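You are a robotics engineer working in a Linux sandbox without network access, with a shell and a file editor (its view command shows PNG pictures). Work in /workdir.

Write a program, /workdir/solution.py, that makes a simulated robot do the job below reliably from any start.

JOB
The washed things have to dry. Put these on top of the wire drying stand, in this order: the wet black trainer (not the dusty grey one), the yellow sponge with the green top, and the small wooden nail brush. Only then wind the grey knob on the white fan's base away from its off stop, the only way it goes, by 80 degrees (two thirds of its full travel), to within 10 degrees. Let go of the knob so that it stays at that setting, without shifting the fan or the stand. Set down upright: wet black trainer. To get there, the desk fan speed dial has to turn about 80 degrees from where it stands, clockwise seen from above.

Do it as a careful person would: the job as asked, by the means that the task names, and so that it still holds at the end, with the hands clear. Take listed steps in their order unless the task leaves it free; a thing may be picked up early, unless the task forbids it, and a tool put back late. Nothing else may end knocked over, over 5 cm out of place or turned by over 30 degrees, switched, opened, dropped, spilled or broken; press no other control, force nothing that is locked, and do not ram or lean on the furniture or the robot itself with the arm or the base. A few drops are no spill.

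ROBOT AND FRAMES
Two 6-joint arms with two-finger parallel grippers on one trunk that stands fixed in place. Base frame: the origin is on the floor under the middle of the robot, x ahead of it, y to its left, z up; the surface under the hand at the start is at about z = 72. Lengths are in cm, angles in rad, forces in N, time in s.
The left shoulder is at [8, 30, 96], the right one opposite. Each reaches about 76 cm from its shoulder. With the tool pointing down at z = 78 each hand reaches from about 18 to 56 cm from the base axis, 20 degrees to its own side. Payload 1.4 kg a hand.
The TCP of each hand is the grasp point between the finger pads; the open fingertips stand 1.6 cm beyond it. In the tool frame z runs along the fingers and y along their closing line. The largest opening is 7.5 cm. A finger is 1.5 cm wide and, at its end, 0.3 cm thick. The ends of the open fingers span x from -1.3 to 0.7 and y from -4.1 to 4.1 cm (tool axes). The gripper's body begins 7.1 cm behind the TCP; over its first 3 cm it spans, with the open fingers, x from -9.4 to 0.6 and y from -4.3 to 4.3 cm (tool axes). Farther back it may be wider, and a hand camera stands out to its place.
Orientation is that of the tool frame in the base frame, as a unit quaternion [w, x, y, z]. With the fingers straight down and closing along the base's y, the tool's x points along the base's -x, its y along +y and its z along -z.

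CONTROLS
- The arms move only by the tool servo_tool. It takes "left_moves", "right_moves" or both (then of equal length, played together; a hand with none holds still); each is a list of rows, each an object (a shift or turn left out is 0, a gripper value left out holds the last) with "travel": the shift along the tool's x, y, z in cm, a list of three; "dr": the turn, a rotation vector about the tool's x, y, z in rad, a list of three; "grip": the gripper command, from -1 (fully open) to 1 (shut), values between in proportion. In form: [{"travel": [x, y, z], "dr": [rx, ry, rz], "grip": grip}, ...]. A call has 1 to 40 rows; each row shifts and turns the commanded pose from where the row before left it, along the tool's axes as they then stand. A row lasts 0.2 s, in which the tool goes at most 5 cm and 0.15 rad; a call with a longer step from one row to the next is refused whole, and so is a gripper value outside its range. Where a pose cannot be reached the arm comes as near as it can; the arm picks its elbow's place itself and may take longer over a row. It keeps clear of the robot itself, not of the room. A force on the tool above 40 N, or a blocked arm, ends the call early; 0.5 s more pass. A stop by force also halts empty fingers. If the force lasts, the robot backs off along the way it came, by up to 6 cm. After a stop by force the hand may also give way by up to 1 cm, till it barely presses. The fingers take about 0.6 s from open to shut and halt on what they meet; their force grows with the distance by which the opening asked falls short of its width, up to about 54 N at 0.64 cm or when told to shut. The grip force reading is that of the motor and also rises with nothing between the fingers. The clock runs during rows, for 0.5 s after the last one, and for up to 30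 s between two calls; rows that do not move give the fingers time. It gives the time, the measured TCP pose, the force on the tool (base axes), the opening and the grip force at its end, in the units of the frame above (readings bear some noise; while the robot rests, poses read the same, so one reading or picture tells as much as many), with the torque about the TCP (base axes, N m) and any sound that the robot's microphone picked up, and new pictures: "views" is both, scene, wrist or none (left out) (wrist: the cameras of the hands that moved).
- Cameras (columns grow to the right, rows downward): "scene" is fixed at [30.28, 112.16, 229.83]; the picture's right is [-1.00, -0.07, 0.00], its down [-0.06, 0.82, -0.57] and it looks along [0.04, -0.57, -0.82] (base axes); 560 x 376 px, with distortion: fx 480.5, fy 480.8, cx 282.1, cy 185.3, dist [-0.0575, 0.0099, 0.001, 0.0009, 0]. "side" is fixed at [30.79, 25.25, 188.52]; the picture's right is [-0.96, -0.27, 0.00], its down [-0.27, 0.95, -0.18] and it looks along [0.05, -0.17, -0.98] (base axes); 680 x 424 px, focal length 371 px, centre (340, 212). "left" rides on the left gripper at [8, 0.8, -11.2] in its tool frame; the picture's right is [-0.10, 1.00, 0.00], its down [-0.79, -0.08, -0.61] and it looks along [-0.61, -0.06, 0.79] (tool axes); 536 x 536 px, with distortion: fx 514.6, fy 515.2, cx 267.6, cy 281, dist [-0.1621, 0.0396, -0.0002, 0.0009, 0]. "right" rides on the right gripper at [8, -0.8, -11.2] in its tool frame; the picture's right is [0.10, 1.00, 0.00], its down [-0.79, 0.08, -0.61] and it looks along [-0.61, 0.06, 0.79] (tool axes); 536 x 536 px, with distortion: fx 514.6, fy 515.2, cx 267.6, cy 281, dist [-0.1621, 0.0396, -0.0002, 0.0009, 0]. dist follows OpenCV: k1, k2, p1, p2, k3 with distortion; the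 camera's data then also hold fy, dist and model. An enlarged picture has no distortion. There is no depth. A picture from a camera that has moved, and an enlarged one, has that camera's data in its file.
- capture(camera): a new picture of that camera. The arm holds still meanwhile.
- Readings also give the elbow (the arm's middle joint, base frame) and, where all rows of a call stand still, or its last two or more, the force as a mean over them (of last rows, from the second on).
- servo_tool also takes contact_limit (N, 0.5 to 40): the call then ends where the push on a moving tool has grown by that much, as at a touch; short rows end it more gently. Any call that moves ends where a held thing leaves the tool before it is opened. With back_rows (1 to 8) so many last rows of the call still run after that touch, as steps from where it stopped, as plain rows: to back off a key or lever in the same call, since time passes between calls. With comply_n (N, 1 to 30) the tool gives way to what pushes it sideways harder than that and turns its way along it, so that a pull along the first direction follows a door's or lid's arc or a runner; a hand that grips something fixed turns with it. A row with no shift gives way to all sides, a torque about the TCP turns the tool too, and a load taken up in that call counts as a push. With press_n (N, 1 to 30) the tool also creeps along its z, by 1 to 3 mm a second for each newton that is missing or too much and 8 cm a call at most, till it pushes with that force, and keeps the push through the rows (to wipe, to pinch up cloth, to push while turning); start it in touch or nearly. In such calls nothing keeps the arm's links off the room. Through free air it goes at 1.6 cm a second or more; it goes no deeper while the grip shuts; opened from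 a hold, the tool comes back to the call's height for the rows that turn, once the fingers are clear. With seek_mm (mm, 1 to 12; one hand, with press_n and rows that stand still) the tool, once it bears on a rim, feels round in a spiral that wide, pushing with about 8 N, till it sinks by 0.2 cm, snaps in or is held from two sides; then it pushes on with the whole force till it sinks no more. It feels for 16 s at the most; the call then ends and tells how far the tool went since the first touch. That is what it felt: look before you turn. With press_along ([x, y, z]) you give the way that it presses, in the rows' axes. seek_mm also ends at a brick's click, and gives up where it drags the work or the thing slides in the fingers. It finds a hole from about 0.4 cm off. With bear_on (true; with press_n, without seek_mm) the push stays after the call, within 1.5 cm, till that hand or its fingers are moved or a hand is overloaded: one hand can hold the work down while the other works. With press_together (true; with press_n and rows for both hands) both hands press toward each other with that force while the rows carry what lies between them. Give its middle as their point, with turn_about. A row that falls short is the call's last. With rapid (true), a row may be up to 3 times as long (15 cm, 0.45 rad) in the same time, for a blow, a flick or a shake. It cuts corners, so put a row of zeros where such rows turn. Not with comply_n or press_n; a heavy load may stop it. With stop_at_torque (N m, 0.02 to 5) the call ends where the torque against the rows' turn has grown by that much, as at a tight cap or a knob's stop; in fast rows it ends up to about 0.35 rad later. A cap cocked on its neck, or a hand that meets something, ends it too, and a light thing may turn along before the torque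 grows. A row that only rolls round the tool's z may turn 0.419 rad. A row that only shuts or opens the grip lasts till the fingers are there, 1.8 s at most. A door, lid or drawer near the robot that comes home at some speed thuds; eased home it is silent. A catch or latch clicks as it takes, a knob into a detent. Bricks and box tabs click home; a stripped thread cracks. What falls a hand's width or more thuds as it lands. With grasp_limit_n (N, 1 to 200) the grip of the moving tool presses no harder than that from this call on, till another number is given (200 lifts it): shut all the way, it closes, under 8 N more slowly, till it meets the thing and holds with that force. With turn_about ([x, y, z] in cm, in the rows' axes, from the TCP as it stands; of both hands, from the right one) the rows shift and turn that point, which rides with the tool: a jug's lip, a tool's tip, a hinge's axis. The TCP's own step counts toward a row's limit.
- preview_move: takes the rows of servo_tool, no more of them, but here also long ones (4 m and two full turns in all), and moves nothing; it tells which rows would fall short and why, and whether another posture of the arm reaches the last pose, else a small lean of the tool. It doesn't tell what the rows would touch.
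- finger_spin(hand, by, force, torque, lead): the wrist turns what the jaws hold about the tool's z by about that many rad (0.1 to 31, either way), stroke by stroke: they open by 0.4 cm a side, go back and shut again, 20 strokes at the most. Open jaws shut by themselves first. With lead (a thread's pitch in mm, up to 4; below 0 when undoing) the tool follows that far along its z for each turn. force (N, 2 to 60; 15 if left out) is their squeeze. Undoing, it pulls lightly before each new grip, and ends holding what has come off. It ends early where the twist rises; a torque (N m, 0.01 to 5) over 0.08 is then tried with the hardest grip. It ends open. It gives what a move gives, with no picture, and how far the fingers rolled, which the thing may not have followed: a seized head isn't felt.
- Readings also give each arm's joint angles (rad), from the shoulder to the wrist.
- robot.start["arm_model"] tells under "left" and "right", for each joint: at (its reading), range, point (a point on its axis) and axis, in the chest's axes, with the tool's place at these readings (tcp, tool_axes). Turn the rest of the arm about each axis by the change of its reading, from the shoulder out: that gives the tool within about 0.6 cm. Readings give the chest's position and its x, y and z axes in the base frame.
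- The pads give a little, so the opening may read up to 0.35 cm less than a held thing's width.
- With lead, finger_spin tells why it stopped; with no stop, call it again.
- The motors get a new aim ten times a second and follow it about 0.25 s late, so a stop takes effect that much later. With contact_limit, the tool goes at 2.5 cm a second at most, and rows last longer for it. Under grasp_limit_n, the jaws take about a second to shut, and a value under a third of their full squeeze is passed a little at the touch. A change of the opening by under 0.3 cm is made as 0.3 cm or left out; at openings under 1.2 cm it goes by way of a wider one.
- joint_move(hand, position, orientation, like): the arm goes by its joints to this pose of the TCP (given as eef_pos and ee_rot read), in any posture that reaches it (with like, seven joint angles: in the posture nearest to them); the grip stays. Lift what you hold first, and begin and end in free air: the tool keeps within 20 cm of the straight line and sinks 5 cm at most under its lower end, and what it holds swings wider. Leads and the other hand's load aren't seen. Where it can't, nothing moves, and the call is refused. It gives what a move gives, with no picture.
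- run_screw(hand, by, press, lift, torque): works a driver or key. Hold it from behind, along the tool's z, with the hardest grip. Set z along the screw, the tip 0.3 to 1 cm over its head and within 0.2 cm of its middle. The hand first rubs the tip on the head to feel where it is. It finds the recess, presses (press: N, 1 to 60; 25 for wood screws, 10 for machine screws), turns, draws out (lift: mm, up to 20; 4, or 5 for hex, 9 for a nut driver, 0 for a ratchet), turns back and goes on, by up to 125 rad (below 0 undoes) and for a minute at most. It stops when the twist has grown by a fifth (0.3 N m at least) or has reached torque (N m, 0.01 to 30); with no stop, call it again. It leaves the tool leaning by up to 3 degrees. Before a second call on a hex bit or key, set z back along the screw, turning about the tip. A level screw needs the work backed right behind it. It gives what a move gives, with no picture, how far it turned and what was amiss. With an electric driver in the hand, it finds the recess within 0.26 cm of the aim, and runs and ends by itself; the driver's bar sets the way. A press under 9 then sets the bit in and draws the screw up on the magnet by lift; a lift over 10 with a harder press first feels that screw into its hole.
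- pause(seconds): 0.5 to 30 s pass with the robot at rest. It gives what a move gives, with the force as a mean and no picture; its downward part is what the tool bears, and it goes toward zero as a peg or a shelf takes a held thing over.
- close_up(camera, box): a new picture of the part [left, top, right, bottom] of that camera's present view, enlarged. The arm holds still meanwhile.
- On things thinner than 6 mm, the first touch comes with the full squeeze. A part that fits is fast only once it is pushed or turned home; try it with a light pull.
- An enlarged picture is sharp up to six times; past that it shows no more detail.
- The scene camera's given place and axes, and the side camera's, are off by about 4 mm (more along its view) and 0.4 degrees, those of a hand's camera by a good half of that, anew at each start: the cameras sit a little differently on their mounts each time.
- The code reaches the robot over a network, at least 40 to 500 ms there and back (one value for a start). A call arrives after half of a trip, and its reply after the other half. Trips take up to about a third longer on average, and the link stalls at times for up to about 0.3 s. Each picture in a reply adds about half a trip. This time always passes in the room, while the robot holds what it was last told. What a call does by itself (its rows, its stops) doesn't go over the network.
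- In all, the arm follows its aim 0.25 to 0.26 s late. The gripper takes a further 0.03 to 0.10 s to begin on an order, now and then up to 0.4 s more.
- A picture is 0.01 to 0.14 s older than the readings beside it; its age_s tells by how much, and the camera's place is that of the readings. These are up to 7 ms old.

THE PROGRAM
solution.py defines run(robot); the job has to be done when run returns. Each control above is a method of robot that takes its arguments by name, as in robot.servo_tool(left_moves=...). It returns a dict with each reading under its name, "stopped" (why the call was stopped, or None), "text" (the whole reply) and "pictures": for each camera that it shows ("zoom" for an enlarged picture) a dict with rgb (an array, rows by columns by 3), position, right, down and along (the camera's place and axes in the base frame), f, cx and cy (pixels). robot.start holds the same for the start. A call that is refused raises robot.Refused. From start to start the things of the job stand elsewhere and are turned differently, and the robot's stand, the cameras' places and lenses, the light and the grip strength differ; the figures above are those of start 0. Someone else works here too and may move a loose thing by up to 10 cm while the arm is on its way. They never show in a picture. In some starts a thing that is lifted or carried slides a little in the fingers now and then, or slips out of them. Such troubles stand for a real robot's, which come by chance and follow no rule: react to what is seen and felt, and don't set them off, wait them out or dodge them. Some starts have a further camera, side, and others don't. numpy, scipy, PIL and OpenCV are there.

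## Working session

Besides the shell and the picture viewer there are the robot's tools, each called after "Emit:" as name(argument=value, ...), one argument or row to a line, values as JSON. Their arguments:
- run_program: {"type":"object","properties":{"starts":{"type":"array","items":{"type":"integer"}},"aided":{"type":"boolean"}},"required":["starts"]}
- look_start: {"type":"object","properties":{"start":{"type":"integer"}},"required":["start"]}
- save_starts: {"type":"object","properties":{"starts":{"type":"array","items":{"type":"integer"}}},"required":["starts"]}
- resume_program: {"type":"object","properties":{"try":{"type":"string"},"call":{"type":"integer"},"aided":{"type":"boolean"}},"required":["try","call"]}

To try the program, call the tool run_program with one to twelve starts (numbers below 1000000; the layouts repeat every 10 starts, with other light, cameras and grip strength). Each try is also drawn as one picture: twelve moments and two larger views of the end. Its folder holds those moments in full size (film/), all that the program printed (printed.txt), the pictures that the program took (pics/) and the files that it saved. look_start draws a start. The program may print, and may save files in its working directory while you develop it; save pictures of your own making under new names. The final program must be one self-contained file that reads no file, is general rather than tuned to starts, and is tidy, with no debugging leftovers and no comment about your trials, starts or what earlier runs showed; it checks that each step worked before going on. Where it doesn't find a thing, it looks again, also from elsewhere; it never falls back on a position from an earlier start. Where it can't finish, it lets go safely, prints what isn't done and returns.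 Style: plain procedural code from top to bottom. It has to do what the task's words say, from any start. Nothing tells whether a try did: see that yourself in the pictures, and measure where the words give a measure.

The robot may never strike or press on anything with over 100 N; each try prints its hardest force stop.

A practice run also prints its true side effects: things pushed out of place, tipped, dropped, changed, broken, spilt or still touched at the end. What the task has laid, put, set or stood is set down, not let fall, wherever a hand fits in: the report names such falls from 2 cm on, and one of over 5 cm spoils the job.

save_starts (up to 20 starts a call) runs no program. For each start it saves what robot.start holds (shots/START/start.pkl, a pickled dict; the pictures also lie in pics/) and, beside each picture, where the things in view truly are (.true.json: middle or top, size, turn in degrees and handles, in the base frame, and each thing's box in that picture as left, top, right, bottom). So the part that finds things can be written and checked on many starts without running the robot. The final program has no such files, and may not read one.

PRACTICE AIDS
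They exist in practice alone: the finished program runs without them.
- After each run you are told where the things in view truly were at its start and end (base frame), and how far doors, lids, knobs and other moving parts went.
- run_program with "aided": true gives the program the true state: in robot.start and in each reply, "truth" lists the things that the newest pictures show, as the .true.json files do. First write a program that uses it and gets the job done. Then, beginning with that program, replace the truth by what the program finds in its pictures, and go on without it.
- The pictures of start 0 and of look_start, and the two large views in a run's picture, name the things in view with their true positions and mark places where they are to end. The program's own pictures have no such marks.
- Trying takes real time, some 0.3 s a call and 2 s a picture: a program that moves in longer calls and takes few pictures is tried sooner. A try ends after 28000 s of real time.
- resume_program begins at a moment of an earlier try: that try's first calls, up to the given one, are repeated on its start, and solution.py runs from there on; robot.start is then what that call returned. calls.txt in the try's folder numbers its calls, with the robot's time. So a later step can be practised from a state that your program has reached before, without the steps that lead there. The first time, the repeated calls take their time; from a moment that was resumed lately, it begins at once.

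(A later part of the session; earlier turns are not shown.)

```bash
cd /workdir && cat src/1_head.py src/2_shapes.py src/3_vision.py
```

```text
"""Put the wet trainer, the sponge and the nail brush on the drying stand, then set the fan's knob.

Lengths are in cm and angles in rad. Things are found by fitting simple solid models to the
pictures: roughly with the fixed cameras, then finely with the camera of the hand that is to
take them. A thing's "place" is a 4 x 4 matrix. A hand's pose is a "station": x, y, z, heading,
sideways roll and forward lean of the fingers.
"""
from itertools import product
from types import SimpleNamespace

import cv2
import numpy as np
from scipy.optimize import minimize
from scipy.spatial import ConvexHull
from scipy.spatial.transform import Rotation

DEG = np.pi / 180
UP = np.array([0.0, 0.0, 1.0])
TABLE_Z = 72.0
STAND_Z = TABLE_Z + 12.8
OPEN, KNOB_OPENING = 7.5, 5.4
THINGS = ["trainer", "sponge", "brush"]
SHOULDERS = {"left": np.array([6.0, 30.0, 96.0]), "right": np.array([6.0, -30.0, 96.0])}
PARKED = {"left": np.array([21, 33, 100, 10 * DEG, 0, 15 * DEG]),
          "right": np.array([21, -33, 100, -10 * DEG, 0, 15 * DEG])}


class Unfinished(Exception):
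    """The job cannot be carried on."""


# ---------------------------------------------------------------- geometry

def unit(angle):
    return np.stack([np.cos(angle), np.sin(angle), 0 * angle], -1)


def wrap(angle, period=2 * np.pi):
    return (angle + period / 2) % period - period / 2


def dot(a, b):
    return (a * b).sum(-1)


def turn(vector):
    return cv2.Rodrigues(np.asarray(vector, float))[0]


def bearing(vector):
    return np.arctan2(vector[..., 1], vector[..., 0])


def place_at(position, axes):
    place = np.eye(4)
    place[:3, :3], place[:3, 3] = axes, position
    return place


def apply(place, points):
    return np.asarray(points) @ place[:3, :3].T + place[:3, 3]


def nudged(place, shift, spin, pivot):
    """The place turned by a rotation vector about the pivot, and shifted."""
    axes = turn(spin)
    return place_at(pivot + shift - axes @ pivot, axes) @ place


def tool_axes(stations):
    angles = np.asarray(stations)[..., 3:] * [1, 1, -1] + [0, 0, np.pi]
    return Rotation.from_euler("ZXY", angles).as_matrix()


def tool_place(at):
    return place_at(at[:3], tool_axes(at))


def station_of(place):
    heading, roll, pitch = Rotation.from_matrix(place[:3, :3]).as_euler("ZXY")
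    return np.array([*place[:3, 3], heading, roll, wrap(np.pi - pitch)])


def raised(stations, height):
    return stations + np.array([0, 0, height, 0, 0, 0])


def backed(grip, height):
    """Above a grip in the plane of the fingers, and drawn back so that their camera sees it."""
    heading, roll, lean = grip[3:]
    back = 1.6 * max(0, height - LOW) * np.tan(lean)
    shift = turn(UP * heading) @ [-back, -height * np.sin(roll), height * np.cos(roll)]
    return grip + [*shift, 0, 0, 0]


def is_upright(place):
    return place[2, 2] > 0.8


def is_upside_down(place):
    return place[2, 2] < -0.8


def distance(a, b):
    """How far apart two stations are; a turn counts by what it does 25 cm away."""
    return max(np.linalg.norm((b - a)[:3]), 25 * np.linalg.norm((b - a)[3:]))


def route(stations, step):
    """Stations along the straight legs between the given ones, about step cm apart."""
    path = [stations[0]]
    for a, b in zip(stations, stations[1:]):
        path.extend(np.linspace(a, b, int(distance(a, b) / step) + 2)[1:])


def climb(score, steps, budget):
    """Maximise score, starting from zero with these step sizes; return the argument and value."""
    ways = np.diag(np.array(steps, float))[np.flatnonzero(steps)]
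    start = np.zeros(len(ways))
    best = minimize(lambda x: -score(x @ ways), start, method="Nelder-Mead",
                    options={"initial_simplex": np.vstack([start, np.eye(len(ways))]),
                             "maxfev": budget, "xatol": 0.02, "fatol": np.inf})
    return best.x @ ways, -best.fun


# ---------------------------------------------------------------- models
# A model is a list of convex parts, each with a colour. Its origin is the middle of its foot.

def block(xs, ys, zs):
    return np.array(list(product(xs, ys, zs)), float)


def rounded(length, width, radius, zs):
    corners = block([radius - length / 2, length / 2 - radius],
                    [radius - width / 2, width / 2 - radius], zs)
    rim = radius * unit(np.arange(12) * 30 * DEG)
    points = (corners[:, None] + rim).reshape(-1, 3)
    return points[ConvexHull(points).vertices]


def lathe(centre, axis, *sections):
    """A solid of revolution about the x (0) or z (2) axis, from (offset, radius) sections."""
    circle = np.roll(unit(np.arange(16) * 22.5 * DEG), axis + 1, 1)
    return np.vstack([centre + np.eye(3)[axis] * at + radius * circle for at, radius in sections])


def trainer_model():
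    # From heel to toe: x, the sole's two edges, the upper's height and its two edges.
    ribs = [(-11.4, -0.9, 0.5, 8.6, -0.3, 0.1), (-10.0, -2.9, 3.0, 8.5, -2.0, 1.6),
            (-7.0, -3.5, 3.5, 7.8, -2.7, 2.6), (-3.5, -3.4, 3.3, 8.0, -2.4, 2.0),
            (-0.5, -3.6, 3.2, 8.8, -2.3, 2.1), (3.0, -4.6, 4.4, 7.1, -1.7, 1.9),
            (6.0, -4.5, 4.7, 5.5, -2.5, 3.1), (9.5, -3.5, 4.2, 5.2, -1.4, 2.5),
            (12.0, -1.9, 3.0, 3.9, -1.0, 2.4), (13.2, 0.2, 1.2, 3.0, -0.3, 0.8)]
    sole, upper = [], []
    for x, right, left, height, top_right, top_left in ribs:
        spring = np.interp(x, [6, 13], [0, 1.1])
        sole.append(block([x], [right, left], [spring, spring + 2]))
        upper.append(np.vstack([block([x], [right, left], [spring + 2]),
                                block([x], [top_right, top_left], [height])]))
    spans = [(0, 3), (2, 5), (4, 10)]
    opening = rounded(8.6, 4.4, 2.1, [7.9, 8.0]) + [-5.8, 0, 0]
    return ([("white", np.vstack(sole[a:b])) for a, b in spans]
            + [("charcoal", np.vstack(upper[a:b])) for a, b in spans] + [("black", opening)])


def finger_parts(opening):
    """The two fingers, in tool axes."""
    # From tip to root: the span along x, the thickness and z.
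    ribs = [((-0.5, 0.7), 0.2, 1.35), ((-2.8, 0.75), 0.65, -1.5), ((-9.4, 0.6), 2.7, -5.3)]
    sections = [block(xs, [opening / 2, opening / 2 + thick], [z]) for xs, thick, z in ribs]
    return [np.vstack(sections[i:i + 2]) * [1, side, 1] for i in (0, 1) for side in (1, -1)]


STAND_HALF = np.array([15.3, 12.8])
KNOB = np.array([-6.0, 0, 0])  # The fan faces along its own -x; the knob is at the front.
MODELS = {
    "trainer": trainer_model(),
    "sponge": [("yellow", rounded(9, 6, 0.6, [0, 2.4])), ("green", rounded(9, 6, 0.6, [2.4, 3.2]))],
    "brush": [("bristle", rounded(8.4, 2.8, 1.0, [0, 1.5])),
              ("wood", rounded(9.5, 3.6, 1.3, [1.5, 3.3]))],
    "stand": [("wires", block([-15.3, 15.3], [-12.8, 12.8], [12.6]))]
    + [("rod", block([x - 0.25, x + 0.25], [-12.8, 12.8], [12.4, 12.8])) for x in (-15, 15)]
    + [("rod", block([-15.3, 15.3], [y - 0.25, y + 0.25], [12.4, 12.8])) for y in (-12.5, 12.5)],
    "fan": [("casing", lathe([0, 0, 26.5], 0, (2, 5.5), (8, 5.3), (11.5, 4))),
            ("cage", lathe([0, 0, 26.5], 0, (-7.5, 5), (-6, 11), (-3.15, 13.4), (1.5, 8))),
            ("blades", lathe([0, 0, 26.5], 0, (-4.2, 10.5), (-2, 10.5))),
            ("white", lathe([0, 0, 0], 2, (0, 10.2), (1.1, 10.2), (3.6, 3))),
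            ("white", lathe(KNOB, 2, (1, 3.3), (3.6, 3.3))),
            ("white", lathe([0.5, 0, 0], 2, (3, 1.7), (13, 1.7))),
            ("spot", lathe(KNOB, 2, (3.6, 1.6), (5.05, 1.5)))],
    "knob": [("grey", lathe([0, 0, 0], 2, (3.6, 1.58), (4.88, 1.45), (5.03, 1.31))),
             ("grey", np.vstack([block([-1.4, 1.4], [-0.39, 0.39], [5.0, 5.97]),
                                 block([-1.34, 1.34], [-0.33, 0.33], [6.03])])),
             ("pointer", block([0.57, 1.41], [-0.1, 0.1], [6.17, 6.24]))],
}
MODELS["foot"] = MODELS["fan"][3:]
MODELS["profile"] = [("dark", part) for _, part in MODELS["knob"][:2]]
MODELS["fingers"] = [("dark", part) for part in finger_parts(KNOB_OPENING)]
MODELS["open fingers"] = [("dark", part) for part in finger_parts(OPEN)]
MODELS["collar"] = [(colour, part * [1, 1, 1.15]) for colour, part in MODELS["trainer"]
                    if part[:, 0].max() < 0]
MODELS["toe"] = [(colour, part) for colour, part in MODELS["trainer"] if part[:, 0].max() > 13]
CORNERS = {name: np.vstack([part for _, part in model]) for name, model in MODELS.items()}
TOE_CAP = block([4, 12], [-3.3, 3.3], [0.4, 5.2])
PALM = block([-9.4, 0.6], [-6.4, 6.4], [-9.5, -5.3])
TRUNK = block([-9, 15.5], [-42, 42], [83, 89.3])
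# The arms keep out of this zone around the trunk by themselves.
TRUNK_ZONE = np.vstack([block([-9, 18], [-42, 42], [80, 85]), block([-9, 11], [-42, 42], [89.5])])


def middle_of(name, place):
    return apply(place, (CORNERS[name].min(0) + CORNERS[name].max(0)) / 2)


def shifted_by(name, old, new):
    return np.linalg.norm(apply(new, CORNERS[name]) - apply(old, CORNERS[name]), axis=1).max()


def resting(name, point, heading, roll):
    """The place of a thing that lies on this point, rolled about its long axis."""
    axes = turn(UP * heading) @ turn([roll, 0, 0])
    if not roll:
        return place_at(point, axes)
    corners = CORNERS[name] @ axes.T
    middle = middle_of(name, place_at(0, axes))
    return place_at(point - np.array([*middle[:2], corners[:, 2].min()]), axes)


def stand_margin(world, point):
    """How far inside the edge of the stand's top this point lies, seen from above."""
    return (STAND_HALF - abs(apply(np.linalg.inv(world.places["stand"]), point)[..., :2])).min(-1)


def hand_balls(opening):
    """Balls (x, y, z, radius in tool axes) that stand in for the hand; the first six are tips."""
    finger = [(-0.3, 0.2, 1.1, 0.5), (-0.3, 0.5, -1.0, 0.8), (-2.2, 0.5, -1.3, 0.8),
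              (-0.6, 0.9, -3.6, 1.2), (-4.6, 0.9, -3.6, 1.2), (-0.8, 1.2, -6.0, 1.5),
              (-8.0, 1.2, -6.2, 1.5)]
    balls = [(x, side * (opening / 2 + y), z, r) for x, y, z, r in finger for side in (1, -1)]
    balls += [(x, y, -8.8, 2.0) for x in (-7.6, -4.4, -1.2) for y in (-3.2, 0, 3.2)]
    balls += [(-4.4, 0, -12.5, 3.4), (-4.4, 0, -17, 3.8), (1.5, 0, -14.5, 1.0),
              (4.8, 0, -12.9, 1.0), (8, 0, -11.2, 1.7)]
    return np.array(balls)


def arm_posture(hand, stations):
    """Balls for the arm's links at these stations, and the reach (cm) that it has to spare."""
    upper, fore = 26.39, 25.23
    axes = tool_axes(stations)
    wrist = stations[:, :3] - axes @ [4.44, 0, 16.61]
    swing = bearing(wrist - SHOULDERS[hand])
    out, across = unit(swing), unit(swing + np.pi / 2)
    pitch = np.arctan2(dot(axes[..., 2], out), axes[:, 2, 2]) % (2 * np.pi)
    link = np.sin(pitch)[:, None] * out + np.cos(pitch)[:, None] * UP
    back = np.cross(across, link)
    roll = np.arctan2(dot(axes[..., 0], np.cross(axes[..., 2], back)), dot(axes[..., 0], back))
    shoulder, joint = SHOULDERS[hand] + 2 * out, wrist - 7.41 * link
    ahead, above = dot(joint - shoulder, out), (joint - shoulder)[:, 2]
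    span = np.hypot(ahead, above)
    bend = np.arccos(np.clip((span ** 2 - upper ** 2 - fore ** 2) / (2 * upper * fore), -1, 1))
    lift = np.arctan2(ahead, above) - np.arctan2(fore * np.sin(bend), upper + fore * np.cos(bend))
    elbow = shoulder + upper * (np.sin(lift)[:, None] * out + np.cos(lift)[:, None] * UP)
    leeway = np.min([1.536 - abs(pitch - lift - bend - 0.241), 2.06 - abs(roll), 2.81 - bend,
                     1.536 + lift, 1.4 - abs(np.arcsin(dot(axes[..., 2], across))),
                     2.9 - abs(stations[:, 3])], 0)
    links = [wrist - 6.5 * back, wrist, *np.linspace(joint, elbow, 6),
             *np.linspace(elbow, shoulder, 6)[1:], shoulder - 4 * UP]
    return np.stack(links, 1), np.minimum(upper + fore - span, 15 * leeway)


# ---------------------------------------------------------------- seeing

COLOURS = ["table", "white", "charcoal", "black", "yellow", "green", "bristle", "wood", "wires",
           "rod", "casing", "cage", "blades", "spot", "grey", "pointer", "dark"]
KEY_COLOURS = {"trainer": ["charcoal"], "collar": ["charcoal"], "toe": ["charcoal"],
               "sponge": ["green", "yellow"], "brush": ["wood"], "stand": ["wires"],
               "fan": ["white"], "foot": ["white"], "knob": ["grey"], "profile": ["dark"],
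               "fingers": ["dark"], "open fingers": ["dark"]}
KEY_HEIGHTS = {"trainer": 5, "sponge": 3, "brush": 3, "stand": 12.6, "fan": 1.5}
HEADINGS = {"trainer": range(0, 360, 45), "sponge": range(0, 180, 45), "brush": range(0, 180, 45),
            "stand": range(0, 180, 45), "fan": range(-120, 121, 20)}
RESTING_ROLLS = {"trainer": (0, 100, -100), "sponge": (0, 180, 90, -90), "brush": (0, 180, 90, -90)}
PART_OF = {"foot": "fan", "knob": "fan", "profile": "fan", "fingers": "fan",
           "collar": "trainer", "toe": "trainer"}
FAIR, GOOD = 0.35, 0.5  # Qualities of a fit: enough to go by, and enough to stop searching.
FAINT = ["bristle", "casing", "cage", "blades"]
RANGE = (20, 76), (-48, 62)  # The spans of x and y in which the hands can work.
VIEW_RADII = {"trainer": 24, "collar": 10, "toe": 11, "sponge": 14, "brush": 14, "stand": 32,
              "fan": 32, "foot": 14, "knob": 2.8}


def project(picture, points):
    """Where points lie in a picture, lens distortion included."""
    offset = points - picture["position"]
    depth = np.maximum(offset @ picture["along"], 1e-3)
    x, y = offset @ picture["right"] / depth, offset @ picture["down"] / depth
    k1, k2, p1, p2, k3 = picture.get("dist", np.zeros(5))
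    r2 = np.minimum(x * x + y * y, 1.2)
    gain = 1 + r2 * (k1 + r2 * (k2 + r2 * k3))
    x, y = (x * gain + 2 * p1 * x * y + p2 * (r2 + 2 * x * x),
            y * gain + 2 * p2 * x * y + p1 * (r2 + 2 * y * y))
    return np.stack([picture["cx"] + picture["f"] * x,
                     picture["cy"] + picture.get("fy", picture["f"]) * y], -1)


def fill(view, image, points, value):
    """Paint the outline of a convex solid into an image of this view."""
    seen = (points - view.position) @ view.lens
    pixels = (16 * seen[:, :2] / np.maximum(seen[:, 2:], 1.0)).astype(np.int32)
    if seen[:, 2].max() > 1:
        cv2.fillConvexPoly(image, cv2.convexHull(pixels), value, shift=4)


def ground(view, height):
    """The point at this height that each pixel of the view looks at."""
    depth = (height - view.position[2]) / np.minimum(view.rays[..., 2:], -1e-3)
    return view.position + view.rays * depth


def within(points, xs, ys):
    x, y = points[..., 0], points[..., 1]
    return (x > xs[0]) & (x < xs[1]) & (y > ys[0]) & (y < ys[1])


def blur(image, width):
    return cv2.GaussianBlur(image, (0, 0), width)


def disc(radius):
    return cv2.getStructuringElement(cv2.MORPH_ELLIPSE, (2 * max(1, round(radius)) + 1,) * 2)


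def hull_of(mask):
    """The convex hull of a mask, less its specks."""
    hull = cv2.morphologyEx(np.uint8(mask), cv2.MORPH_OPEN, disc(4))
    if hull.any():
        cv2.fillConvexPoly(hull, cv2.convexHull(cv2.findNonZero(hull)), 1)
    return hull


def robot_mask(world, view):
    mask = np.zeros(view.rays.shape[:2], np.uint8)
    for hand in SHOULDERS:
        at, opening = station(world, hand), world.readings[hand + "_grip_width"]
        if np.linalg.norm(at[:3] - view.position) < 15:
            own = np.zeros_like(mask)
            for part in [PALM, *finger_parts(opening)]:
                fill(view, own, apply(tool_place(at), part), 1)
            mask |= cv2.dilate(own, disc(0.018 * view.focal))
            continue
        balls, links = hand_balls(opening), arm_posture(hand, at[None])[0][0]
        centres = np.vstack([apply(tool_place(at), balls[:, :3]), links])
        radii = np.pad(balls[:, 3] + 1.3, (0, len(links)), constant_values=5.5)
        for centre, radius in zip(centres, radii):
            if (centre - view.position) @ view.axes[2] > 10:
                fill(view, mask, centre + radius * unit(np.arange(12) * 30 * DEG) @ view.axes, 1)
    if world.held:
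        carried = tool_place(station(world, world.held.hand)) @ world.held.in_hand
        fill(view, mask, apply(carried, 1.2 * CORNERS[world.held.name]), 1)
    if ((TRUNK - view.position) @ view.axes[2]).min() > 10:
        fill(view, mask, TRUNK, 1)
    return mask


def things_mask(world, view, names):
    mask = np.zeros(view.valid.shape, np.uint8)
    for name in names:
        if (world.places[name][:3, 3] - view.position) @ view.axes[2] > 5:
            for _, part in MODELS[name]:
                fill(view, mask, apply(world.places[name], part), 1)
    return cv2.dilate(mask, disc(0.6 * view.scale)) > 0


def grade_colours(world, view, rgb):
    """For each colour, how much each pixel looks like it (-1 to 1), judged against the table."""
    def above(value, limit, width):
        return np.clip((value - limit) / width, -1, 1)

    def every(*grades):
        return np.min(grades, 0)

    logs = np.log(blur(rgb, 0.8) + 6)
    tones = np.dstack([logs[..., 0] - logs[..., 1], logs[..., 2] - logs[..., 1], logs[..., 1]])
    bare = view.valid & within(ground(view, TABLE_Z), (24, 75), (-42, 70))
    bare &= ~things_mask(world, view, world.places.keys() - {"stand"})
    samples = tones[bare if bare.sum() > 200 else view.valid]
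    pinkness = samples[:, 0] + samples[:, 1]
    reference = np.median(samples[pinkness >= np.percentile(pinkness, 45)], 0)
    red, blue, light = np.moveaxis(tones - reference, -1, 0)

    pink = red + blue + 0.08 * light
    table = every(above(pink, -0.17, 0.06), above(blue, -0.15, 0.07), above(-red, -0.25, 0.1))
    white = every(above(light, 0.45, 0.2), above(-red, 0.05, 0.05), above(blue, -0.2, 0.08))
    wood = every(above(light, 0.15, 0.2), above(-blue, 0.13, 0.08),
                 above(blue, -0.5, 0.1), above(red + 0.2 * light, -0.15, 0.08))
    wood = np.maximum(wood, above(rgb[..., 1], 243, 6).clip(-1, 0.7))  # It may be overexposed.
    wood = np.minimum(wood, 0.25 + hull_of(view.valid & (table > 0.5)))  # The room has wood, too.
    sharp = np.log(rgb[..., 1] + 6)
    thin = cv2.morphologyEx(sharp, cv2.MORPH_TOPHAT, disc(0.6 * view.scale))
    mesh = cv2.morphologyEx(thin, cv2.MORPH_CLOSE, disc(1.1 * view.scale))
    mesh = np.log(cv2.morphologyEx(mesh, cv2.MORPH_OPEN, disc(1.1 * view.scale)) + 0.02)
    wires = above(mesh - np.percentile(mesh[view.valid], 35), 0.5, 0.3)
    rough = blur(abs(sharp - blur(sharp, 1.2)), 0.2 * view.scale)
    rough = cv2.dilate(cv2.erode(rough, disc(0.7 * view.scale)), disc(0.3 * view.scale))
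    # Among the stand's wires, the bare table looks rough as well.
    wiry = things_mask(world, view, world.places.keys() & {"stand"})
    rough = every(0.7 * above(rough, 0.03, 0.02), np.where(wiry, 0.4 - table, 1))
    spot = cv2.morphologyEx(light, cv2.MORPH_BLACKHAT, disc(2.3 * view.scale))
    sky = cv2.dilate(above(blue - red, 0.42, 0.1), disc(1.0 * view.scale))
    shade = np.log(rgb.max(-1) + 6)
    view.light = light
    view.tones = tones - reference #DEV
    view.reference = reference #DEV
    return {
        "table": table,
        "white": white,
        "charcoal": every(above(-pink, 0.17, 0.06), above(-light, -0.5, 0.15),
                          above(red, -0.46, 0.06), above(blue, -0.24, 0.06)),
        "black": above(-light, 1.15, 0.4),
        "yellow": every(above(-blue, 0.3, 0.12), above(-pink, 0.35, 0.12), above(red, -0.4, 0.1)),
        "green": every(above(-red, 0.36, 0.12), above(-blue, 0.12, 0.08)),
        "bristle": np.maximum(0.3 * above(-light, 0.4, 0.25), rough),
        "wood": wood,
        "wires": wires,
        "rod": wires + 3 * above(thin, 0.3, 0.3) + 2,
        "casing": 0.3 * white,
        "cage": 0.1 * np.maximum(wires, white),
        "blades": 0.1 * np.maximum(wires, white) + 0.4 * (sky + 1),
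        "spot": 4 * every(above(spot, 0.42, 0.2), above(light + spot, 0.5, 0.2)) + 3,
        "grey": above(-light, -np.percentile(light[view.valid], [4, 55]).mean(), 0.15),
        "pointer": 0 * light,
        "dark": above(blur(shade, 0.4 * view.scale), shade, 0.2),
    }


def make_view(world, picture, centre, radius, size=220):
    """Re-aim a picture at a ball of this radius, undistorted, with the robot masked out."""
    position = np.array(picture["position"], float)
    away = np.linalg.norm(centre - position)
    along = (centre - position) / away
    right = np.cross(picture["down"], along)
    right /= np.linalg.norm(right)
    axes = np.array([right, np.cross(along, right), along])
    scale, middle = size / 2 / radius, (size - 1) / 2
    focal = scale * away
    rows, columns = (np.mgrid[:size, :size] - middle) / focal
    view = SimpleNamespace(position=position, axes=axes, scale=scale, focal=focal,
                           lens=axes.T @ [[focal, 0, 0], [0, focal, 0], [middle, middle, 1]],
                           rays=np.dstack([columns, rows, np.ones_like(rows)]) @ axes)
    pixels = project(picture, position + view.rays).astype(np.float32)
    height, width = picture["rgb"].shape[:2]
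    view.valid = within(pixels, (1, width - 2), (1, height - 2)) & (robot_mask(world, view) == 0)
    if view.valid.sum() < 500:
        return None
    smooth = blur(picture["rgb"].astype(np.float32), 0.4 * picture["f"] / focal)
    view.rgb = cv2.remap(smooth, pixels, None, cv2.INTER_LINEAR, borderMode=cv2.BORDER_REPLICATE)
    grades = grade_colours(world, view, view.rgb)
    view.grades = np.array([0 * view.light] + [grades[colour] for colour in COLOURS], np.float32)
    return view


def grade_of(view, colours):
    return view.grades[[1 + COLOURS.index(colour) for colour in colours]].max(0)


def visible(world, view, name, place):
    """The pixels in which neither the robot nor another known thing stands before this one."""
    def stands_before(other):
        if other == "stand":
            return place[2, 3] < STAND_Z - 4
        offset = (world.places[other] - place)[:3, 3]
        return name == "stand" or offset @ (view.position - place[:3, 3]) > 0

    others = world.places.keys() - {PART_OF.get(name, name)}
    return view.valid & ~things_mask(world, view, filter(stands_before, others))


def paint(view, name, place):
    """An image that holds, for each pixel, the colour of the model's part seen there."""
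    labels = np.zeros(view.valid.shape, np.uint8)
    from_above = (view.position - place[:3, 3]) @ place[:3, 2] > 0
    for colour, part in MODELS[name][::1 if from_above else -1]:
        fill(view, labels, apply(place, part), 1 + COLOURS.index(colour))
    return labels


def fit(world, views, name, guesses, steps):
    """Move each guessed place until the model covers its colours; return the best and its quality.

    The quality (up to 1) tells how well the thing stands out from what lies around it.
    """
    views = list(filter(None, views))
    if not views:
        return guesses[0], 0.0
    masks = [visible(world, view, name, guesses[0]) for view in views]
    grades = [(view.grades * mask).ravel() for view, mask in zip(views, masks)]
    pixels = np.arange(masks[0].size)
    steps = np.array(steps, float)

    def changed(guess, change):
        # Shifts go along the thing's own axes or, if all three are free, along those of the view.
        ways = views[0].axes if steps[:3].all() else turn(-UP * bearing(guess[:3, 0]))
        return nudged(guess, change[:3] @ ways, change[3:], middle_of(name, guess))

    def cover(guess, change):
        if (abs(change) > 4 * steps).any():
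            return -1e9
        place = changed(guess, change)
        return sum(grade[paint(view, name, place).ravel() * np.intp(len(pixels)) + pixels].sum()
                   for view, grade in zip(views, grades))

    def settle(guess, change, share, budget):
        more, value = climb(lambda x: cover(guess, change + x), share * steps, budget)
        return value, guess, change + more

    found = [(0, guess, np.zeros(6)) for guess in guesses]
    for keep, share, budget in ((None, 1, 35), (3, -0.7, 100), (1, 0.4, 400), (1, -0.3, 400)):
        found = sorted((settle(*start, share, budget) for _, *start in found[:keep]),
                       key=lambda result: -result[0])
    place = changed(*found[0][1:])
    inner, outer, shown = [], [], 0.0
    for view, mask in zip(views, masks):
        labels = paint(view, name, place)
        body = ~np.isin(labels, [0] + [1 + COLOURS.index(colour) for colour in FAINT])
        ring = (cv2.dilate(np.uint8(body), disc(2 * view.scale)) > 0) & (labels == 0) & mask
        inner.append(np.take_along_axis(view.grades, labels[None], 0)[0][body & mask])
        outer.append((grade_of(view, ["table"]) - grade_of(view, KEY_COLOURS[name]))[ring] / 2)
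        shown = max(shown, len(inner[-1]) / max(1, body.sum()))
    inner, outer = np.concatenate(inner), np.concatenate(outer)
    if shown < 0.25 or len(outer) < 50:
        return place, 0.0
    return place, (inner.clip(-1, 1).mean() + outer.mean()) / 2


def fit_near(world, name, place, pictures, steps):
    """Fit a thing close to a given place."""
    views = [make_view(world, picture, middle_of(name, place), VIEW_RADII[name])
             for picture in pictures if picture]
    return fit(world, views, name, [place], steps)


def hunches(world, view, name, height, count):
    """The likeliest points for the thing's middle, at this height, within the arms' range."""
    points = ground(view, height)
    taken = things_mask(world, view, world.handled - {name})
    grade = grade_of(view, KEY_COLOURS[name]) * (view.valid & ~taken)
    width = 0.17 * np.ptp(CORNERS[name][:, 1]) * view.scale
    around = (grade_of(view, ["table"]) - grade) * view.valid
    heat = blur(grade, width) + 0.4 * blur(around, 3 * width)
    heat[~(view.valid & within(points, *RANGE))] = -9
    for _ in range(count):
        peak = np.unravel_index(heat.argmax(), heat.shape)
        if heat[peak] > 0:
            yield points[peak]
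        heat[np.linalg.norm(points - points[peak], axis=-1) < 0.45 * VIEW_RADII[name]] = -9


def fit_any_way(world, pictures, name, point):
    """Fit a thing that rests on about this point; once handled, it may also have fallen over.

    A place far from where it was last known to be is less likely, which lowers the quality.
    """
    centre = point + UP * (KEY_HEIGHTS[name] + 14 * (name == "fan"))
    views = [make_view(world, picture, centre, VIEW_RADII[name]) for picture in pictures]
    rolls = RESTING_ROLLS[name] if name in world.handled else [0]
    guesses = [resting(name, point, heading * DEG, roll * DEG)
               for heading in HEADINGS[name] for roll in rolls]
    place, quality = fit(world, views, name, guesses, [2, 2, 0, 0, 0, 0.3])
    strayed = np.linalg.norm((place - world.places.get(name, place))[:2, 3])
    return place, quality * within(place[:3, 3], *RANGE) - 0.01 * np.clip(strayed - 12, 0, 25)


def dustiness(views, place):
    """How much lighter than a wet black one the upper of a trainer at this place looks."""
    upper = 1 + COLOURS.index("charcoal")
    tones = np.concatenate([view.light[view.valid & (paint(view, "trainer", place) == upper)]
                            for view in views])
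    return np.clip(np.median(tones) + 0.3, 0, 0.5) if len(tones) else 0.5


def search(world, pictures, name):
    """Look for a thing in these pictures, on the table and, once handled, on the stand."""
    wide, points = [], []
    for picture in pictures:
        away = np.linalg.norm(picture["position"] - [48, 0, TABLE_Z])
        wide.append(make_view(world, picture, picture["position"] + away * picture["along"],
                              away * min(0.65, picture["cx"] / picture["f"]), 440))
    wide = list(filter(None, wide))
    for view, support in product(wide, (TABLE_Z, STAND_Z)):
        if support == TABLE_Z or name in world.handled:
            for point in hunches(world, view, name, support + KEY_HEIGHTS[name], 4):
                point = np.array([*point[:2], support])
                if (all(np.linalg.norm(point - other) > 4 for other in points)
                        and (support == TABLE_Z or stand_margin(world, point) > -3)):
                    points.append(point)
    if not points:
        return None, 0.0
    fits = [fit_any_way(world, pictures, name, point) for point in points]
    best, quality = max(fits, key=lambda result: result[1])
    if name == "fan":
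        # Its foot is round, so its heading only shows clearly once the foot has been found.
        return fit_any_way(world, pictures, name, best[:3, 3])
    if name == "trainer" and quality > GOOD:
        # Of two trainers, take the wet black one and not the dusty grey one.
        return max((result for result in fits if result[1] > GOOD),
                   key=lambda result: result[1] - dustiness(wide, result[0]))
    return best, quality
```

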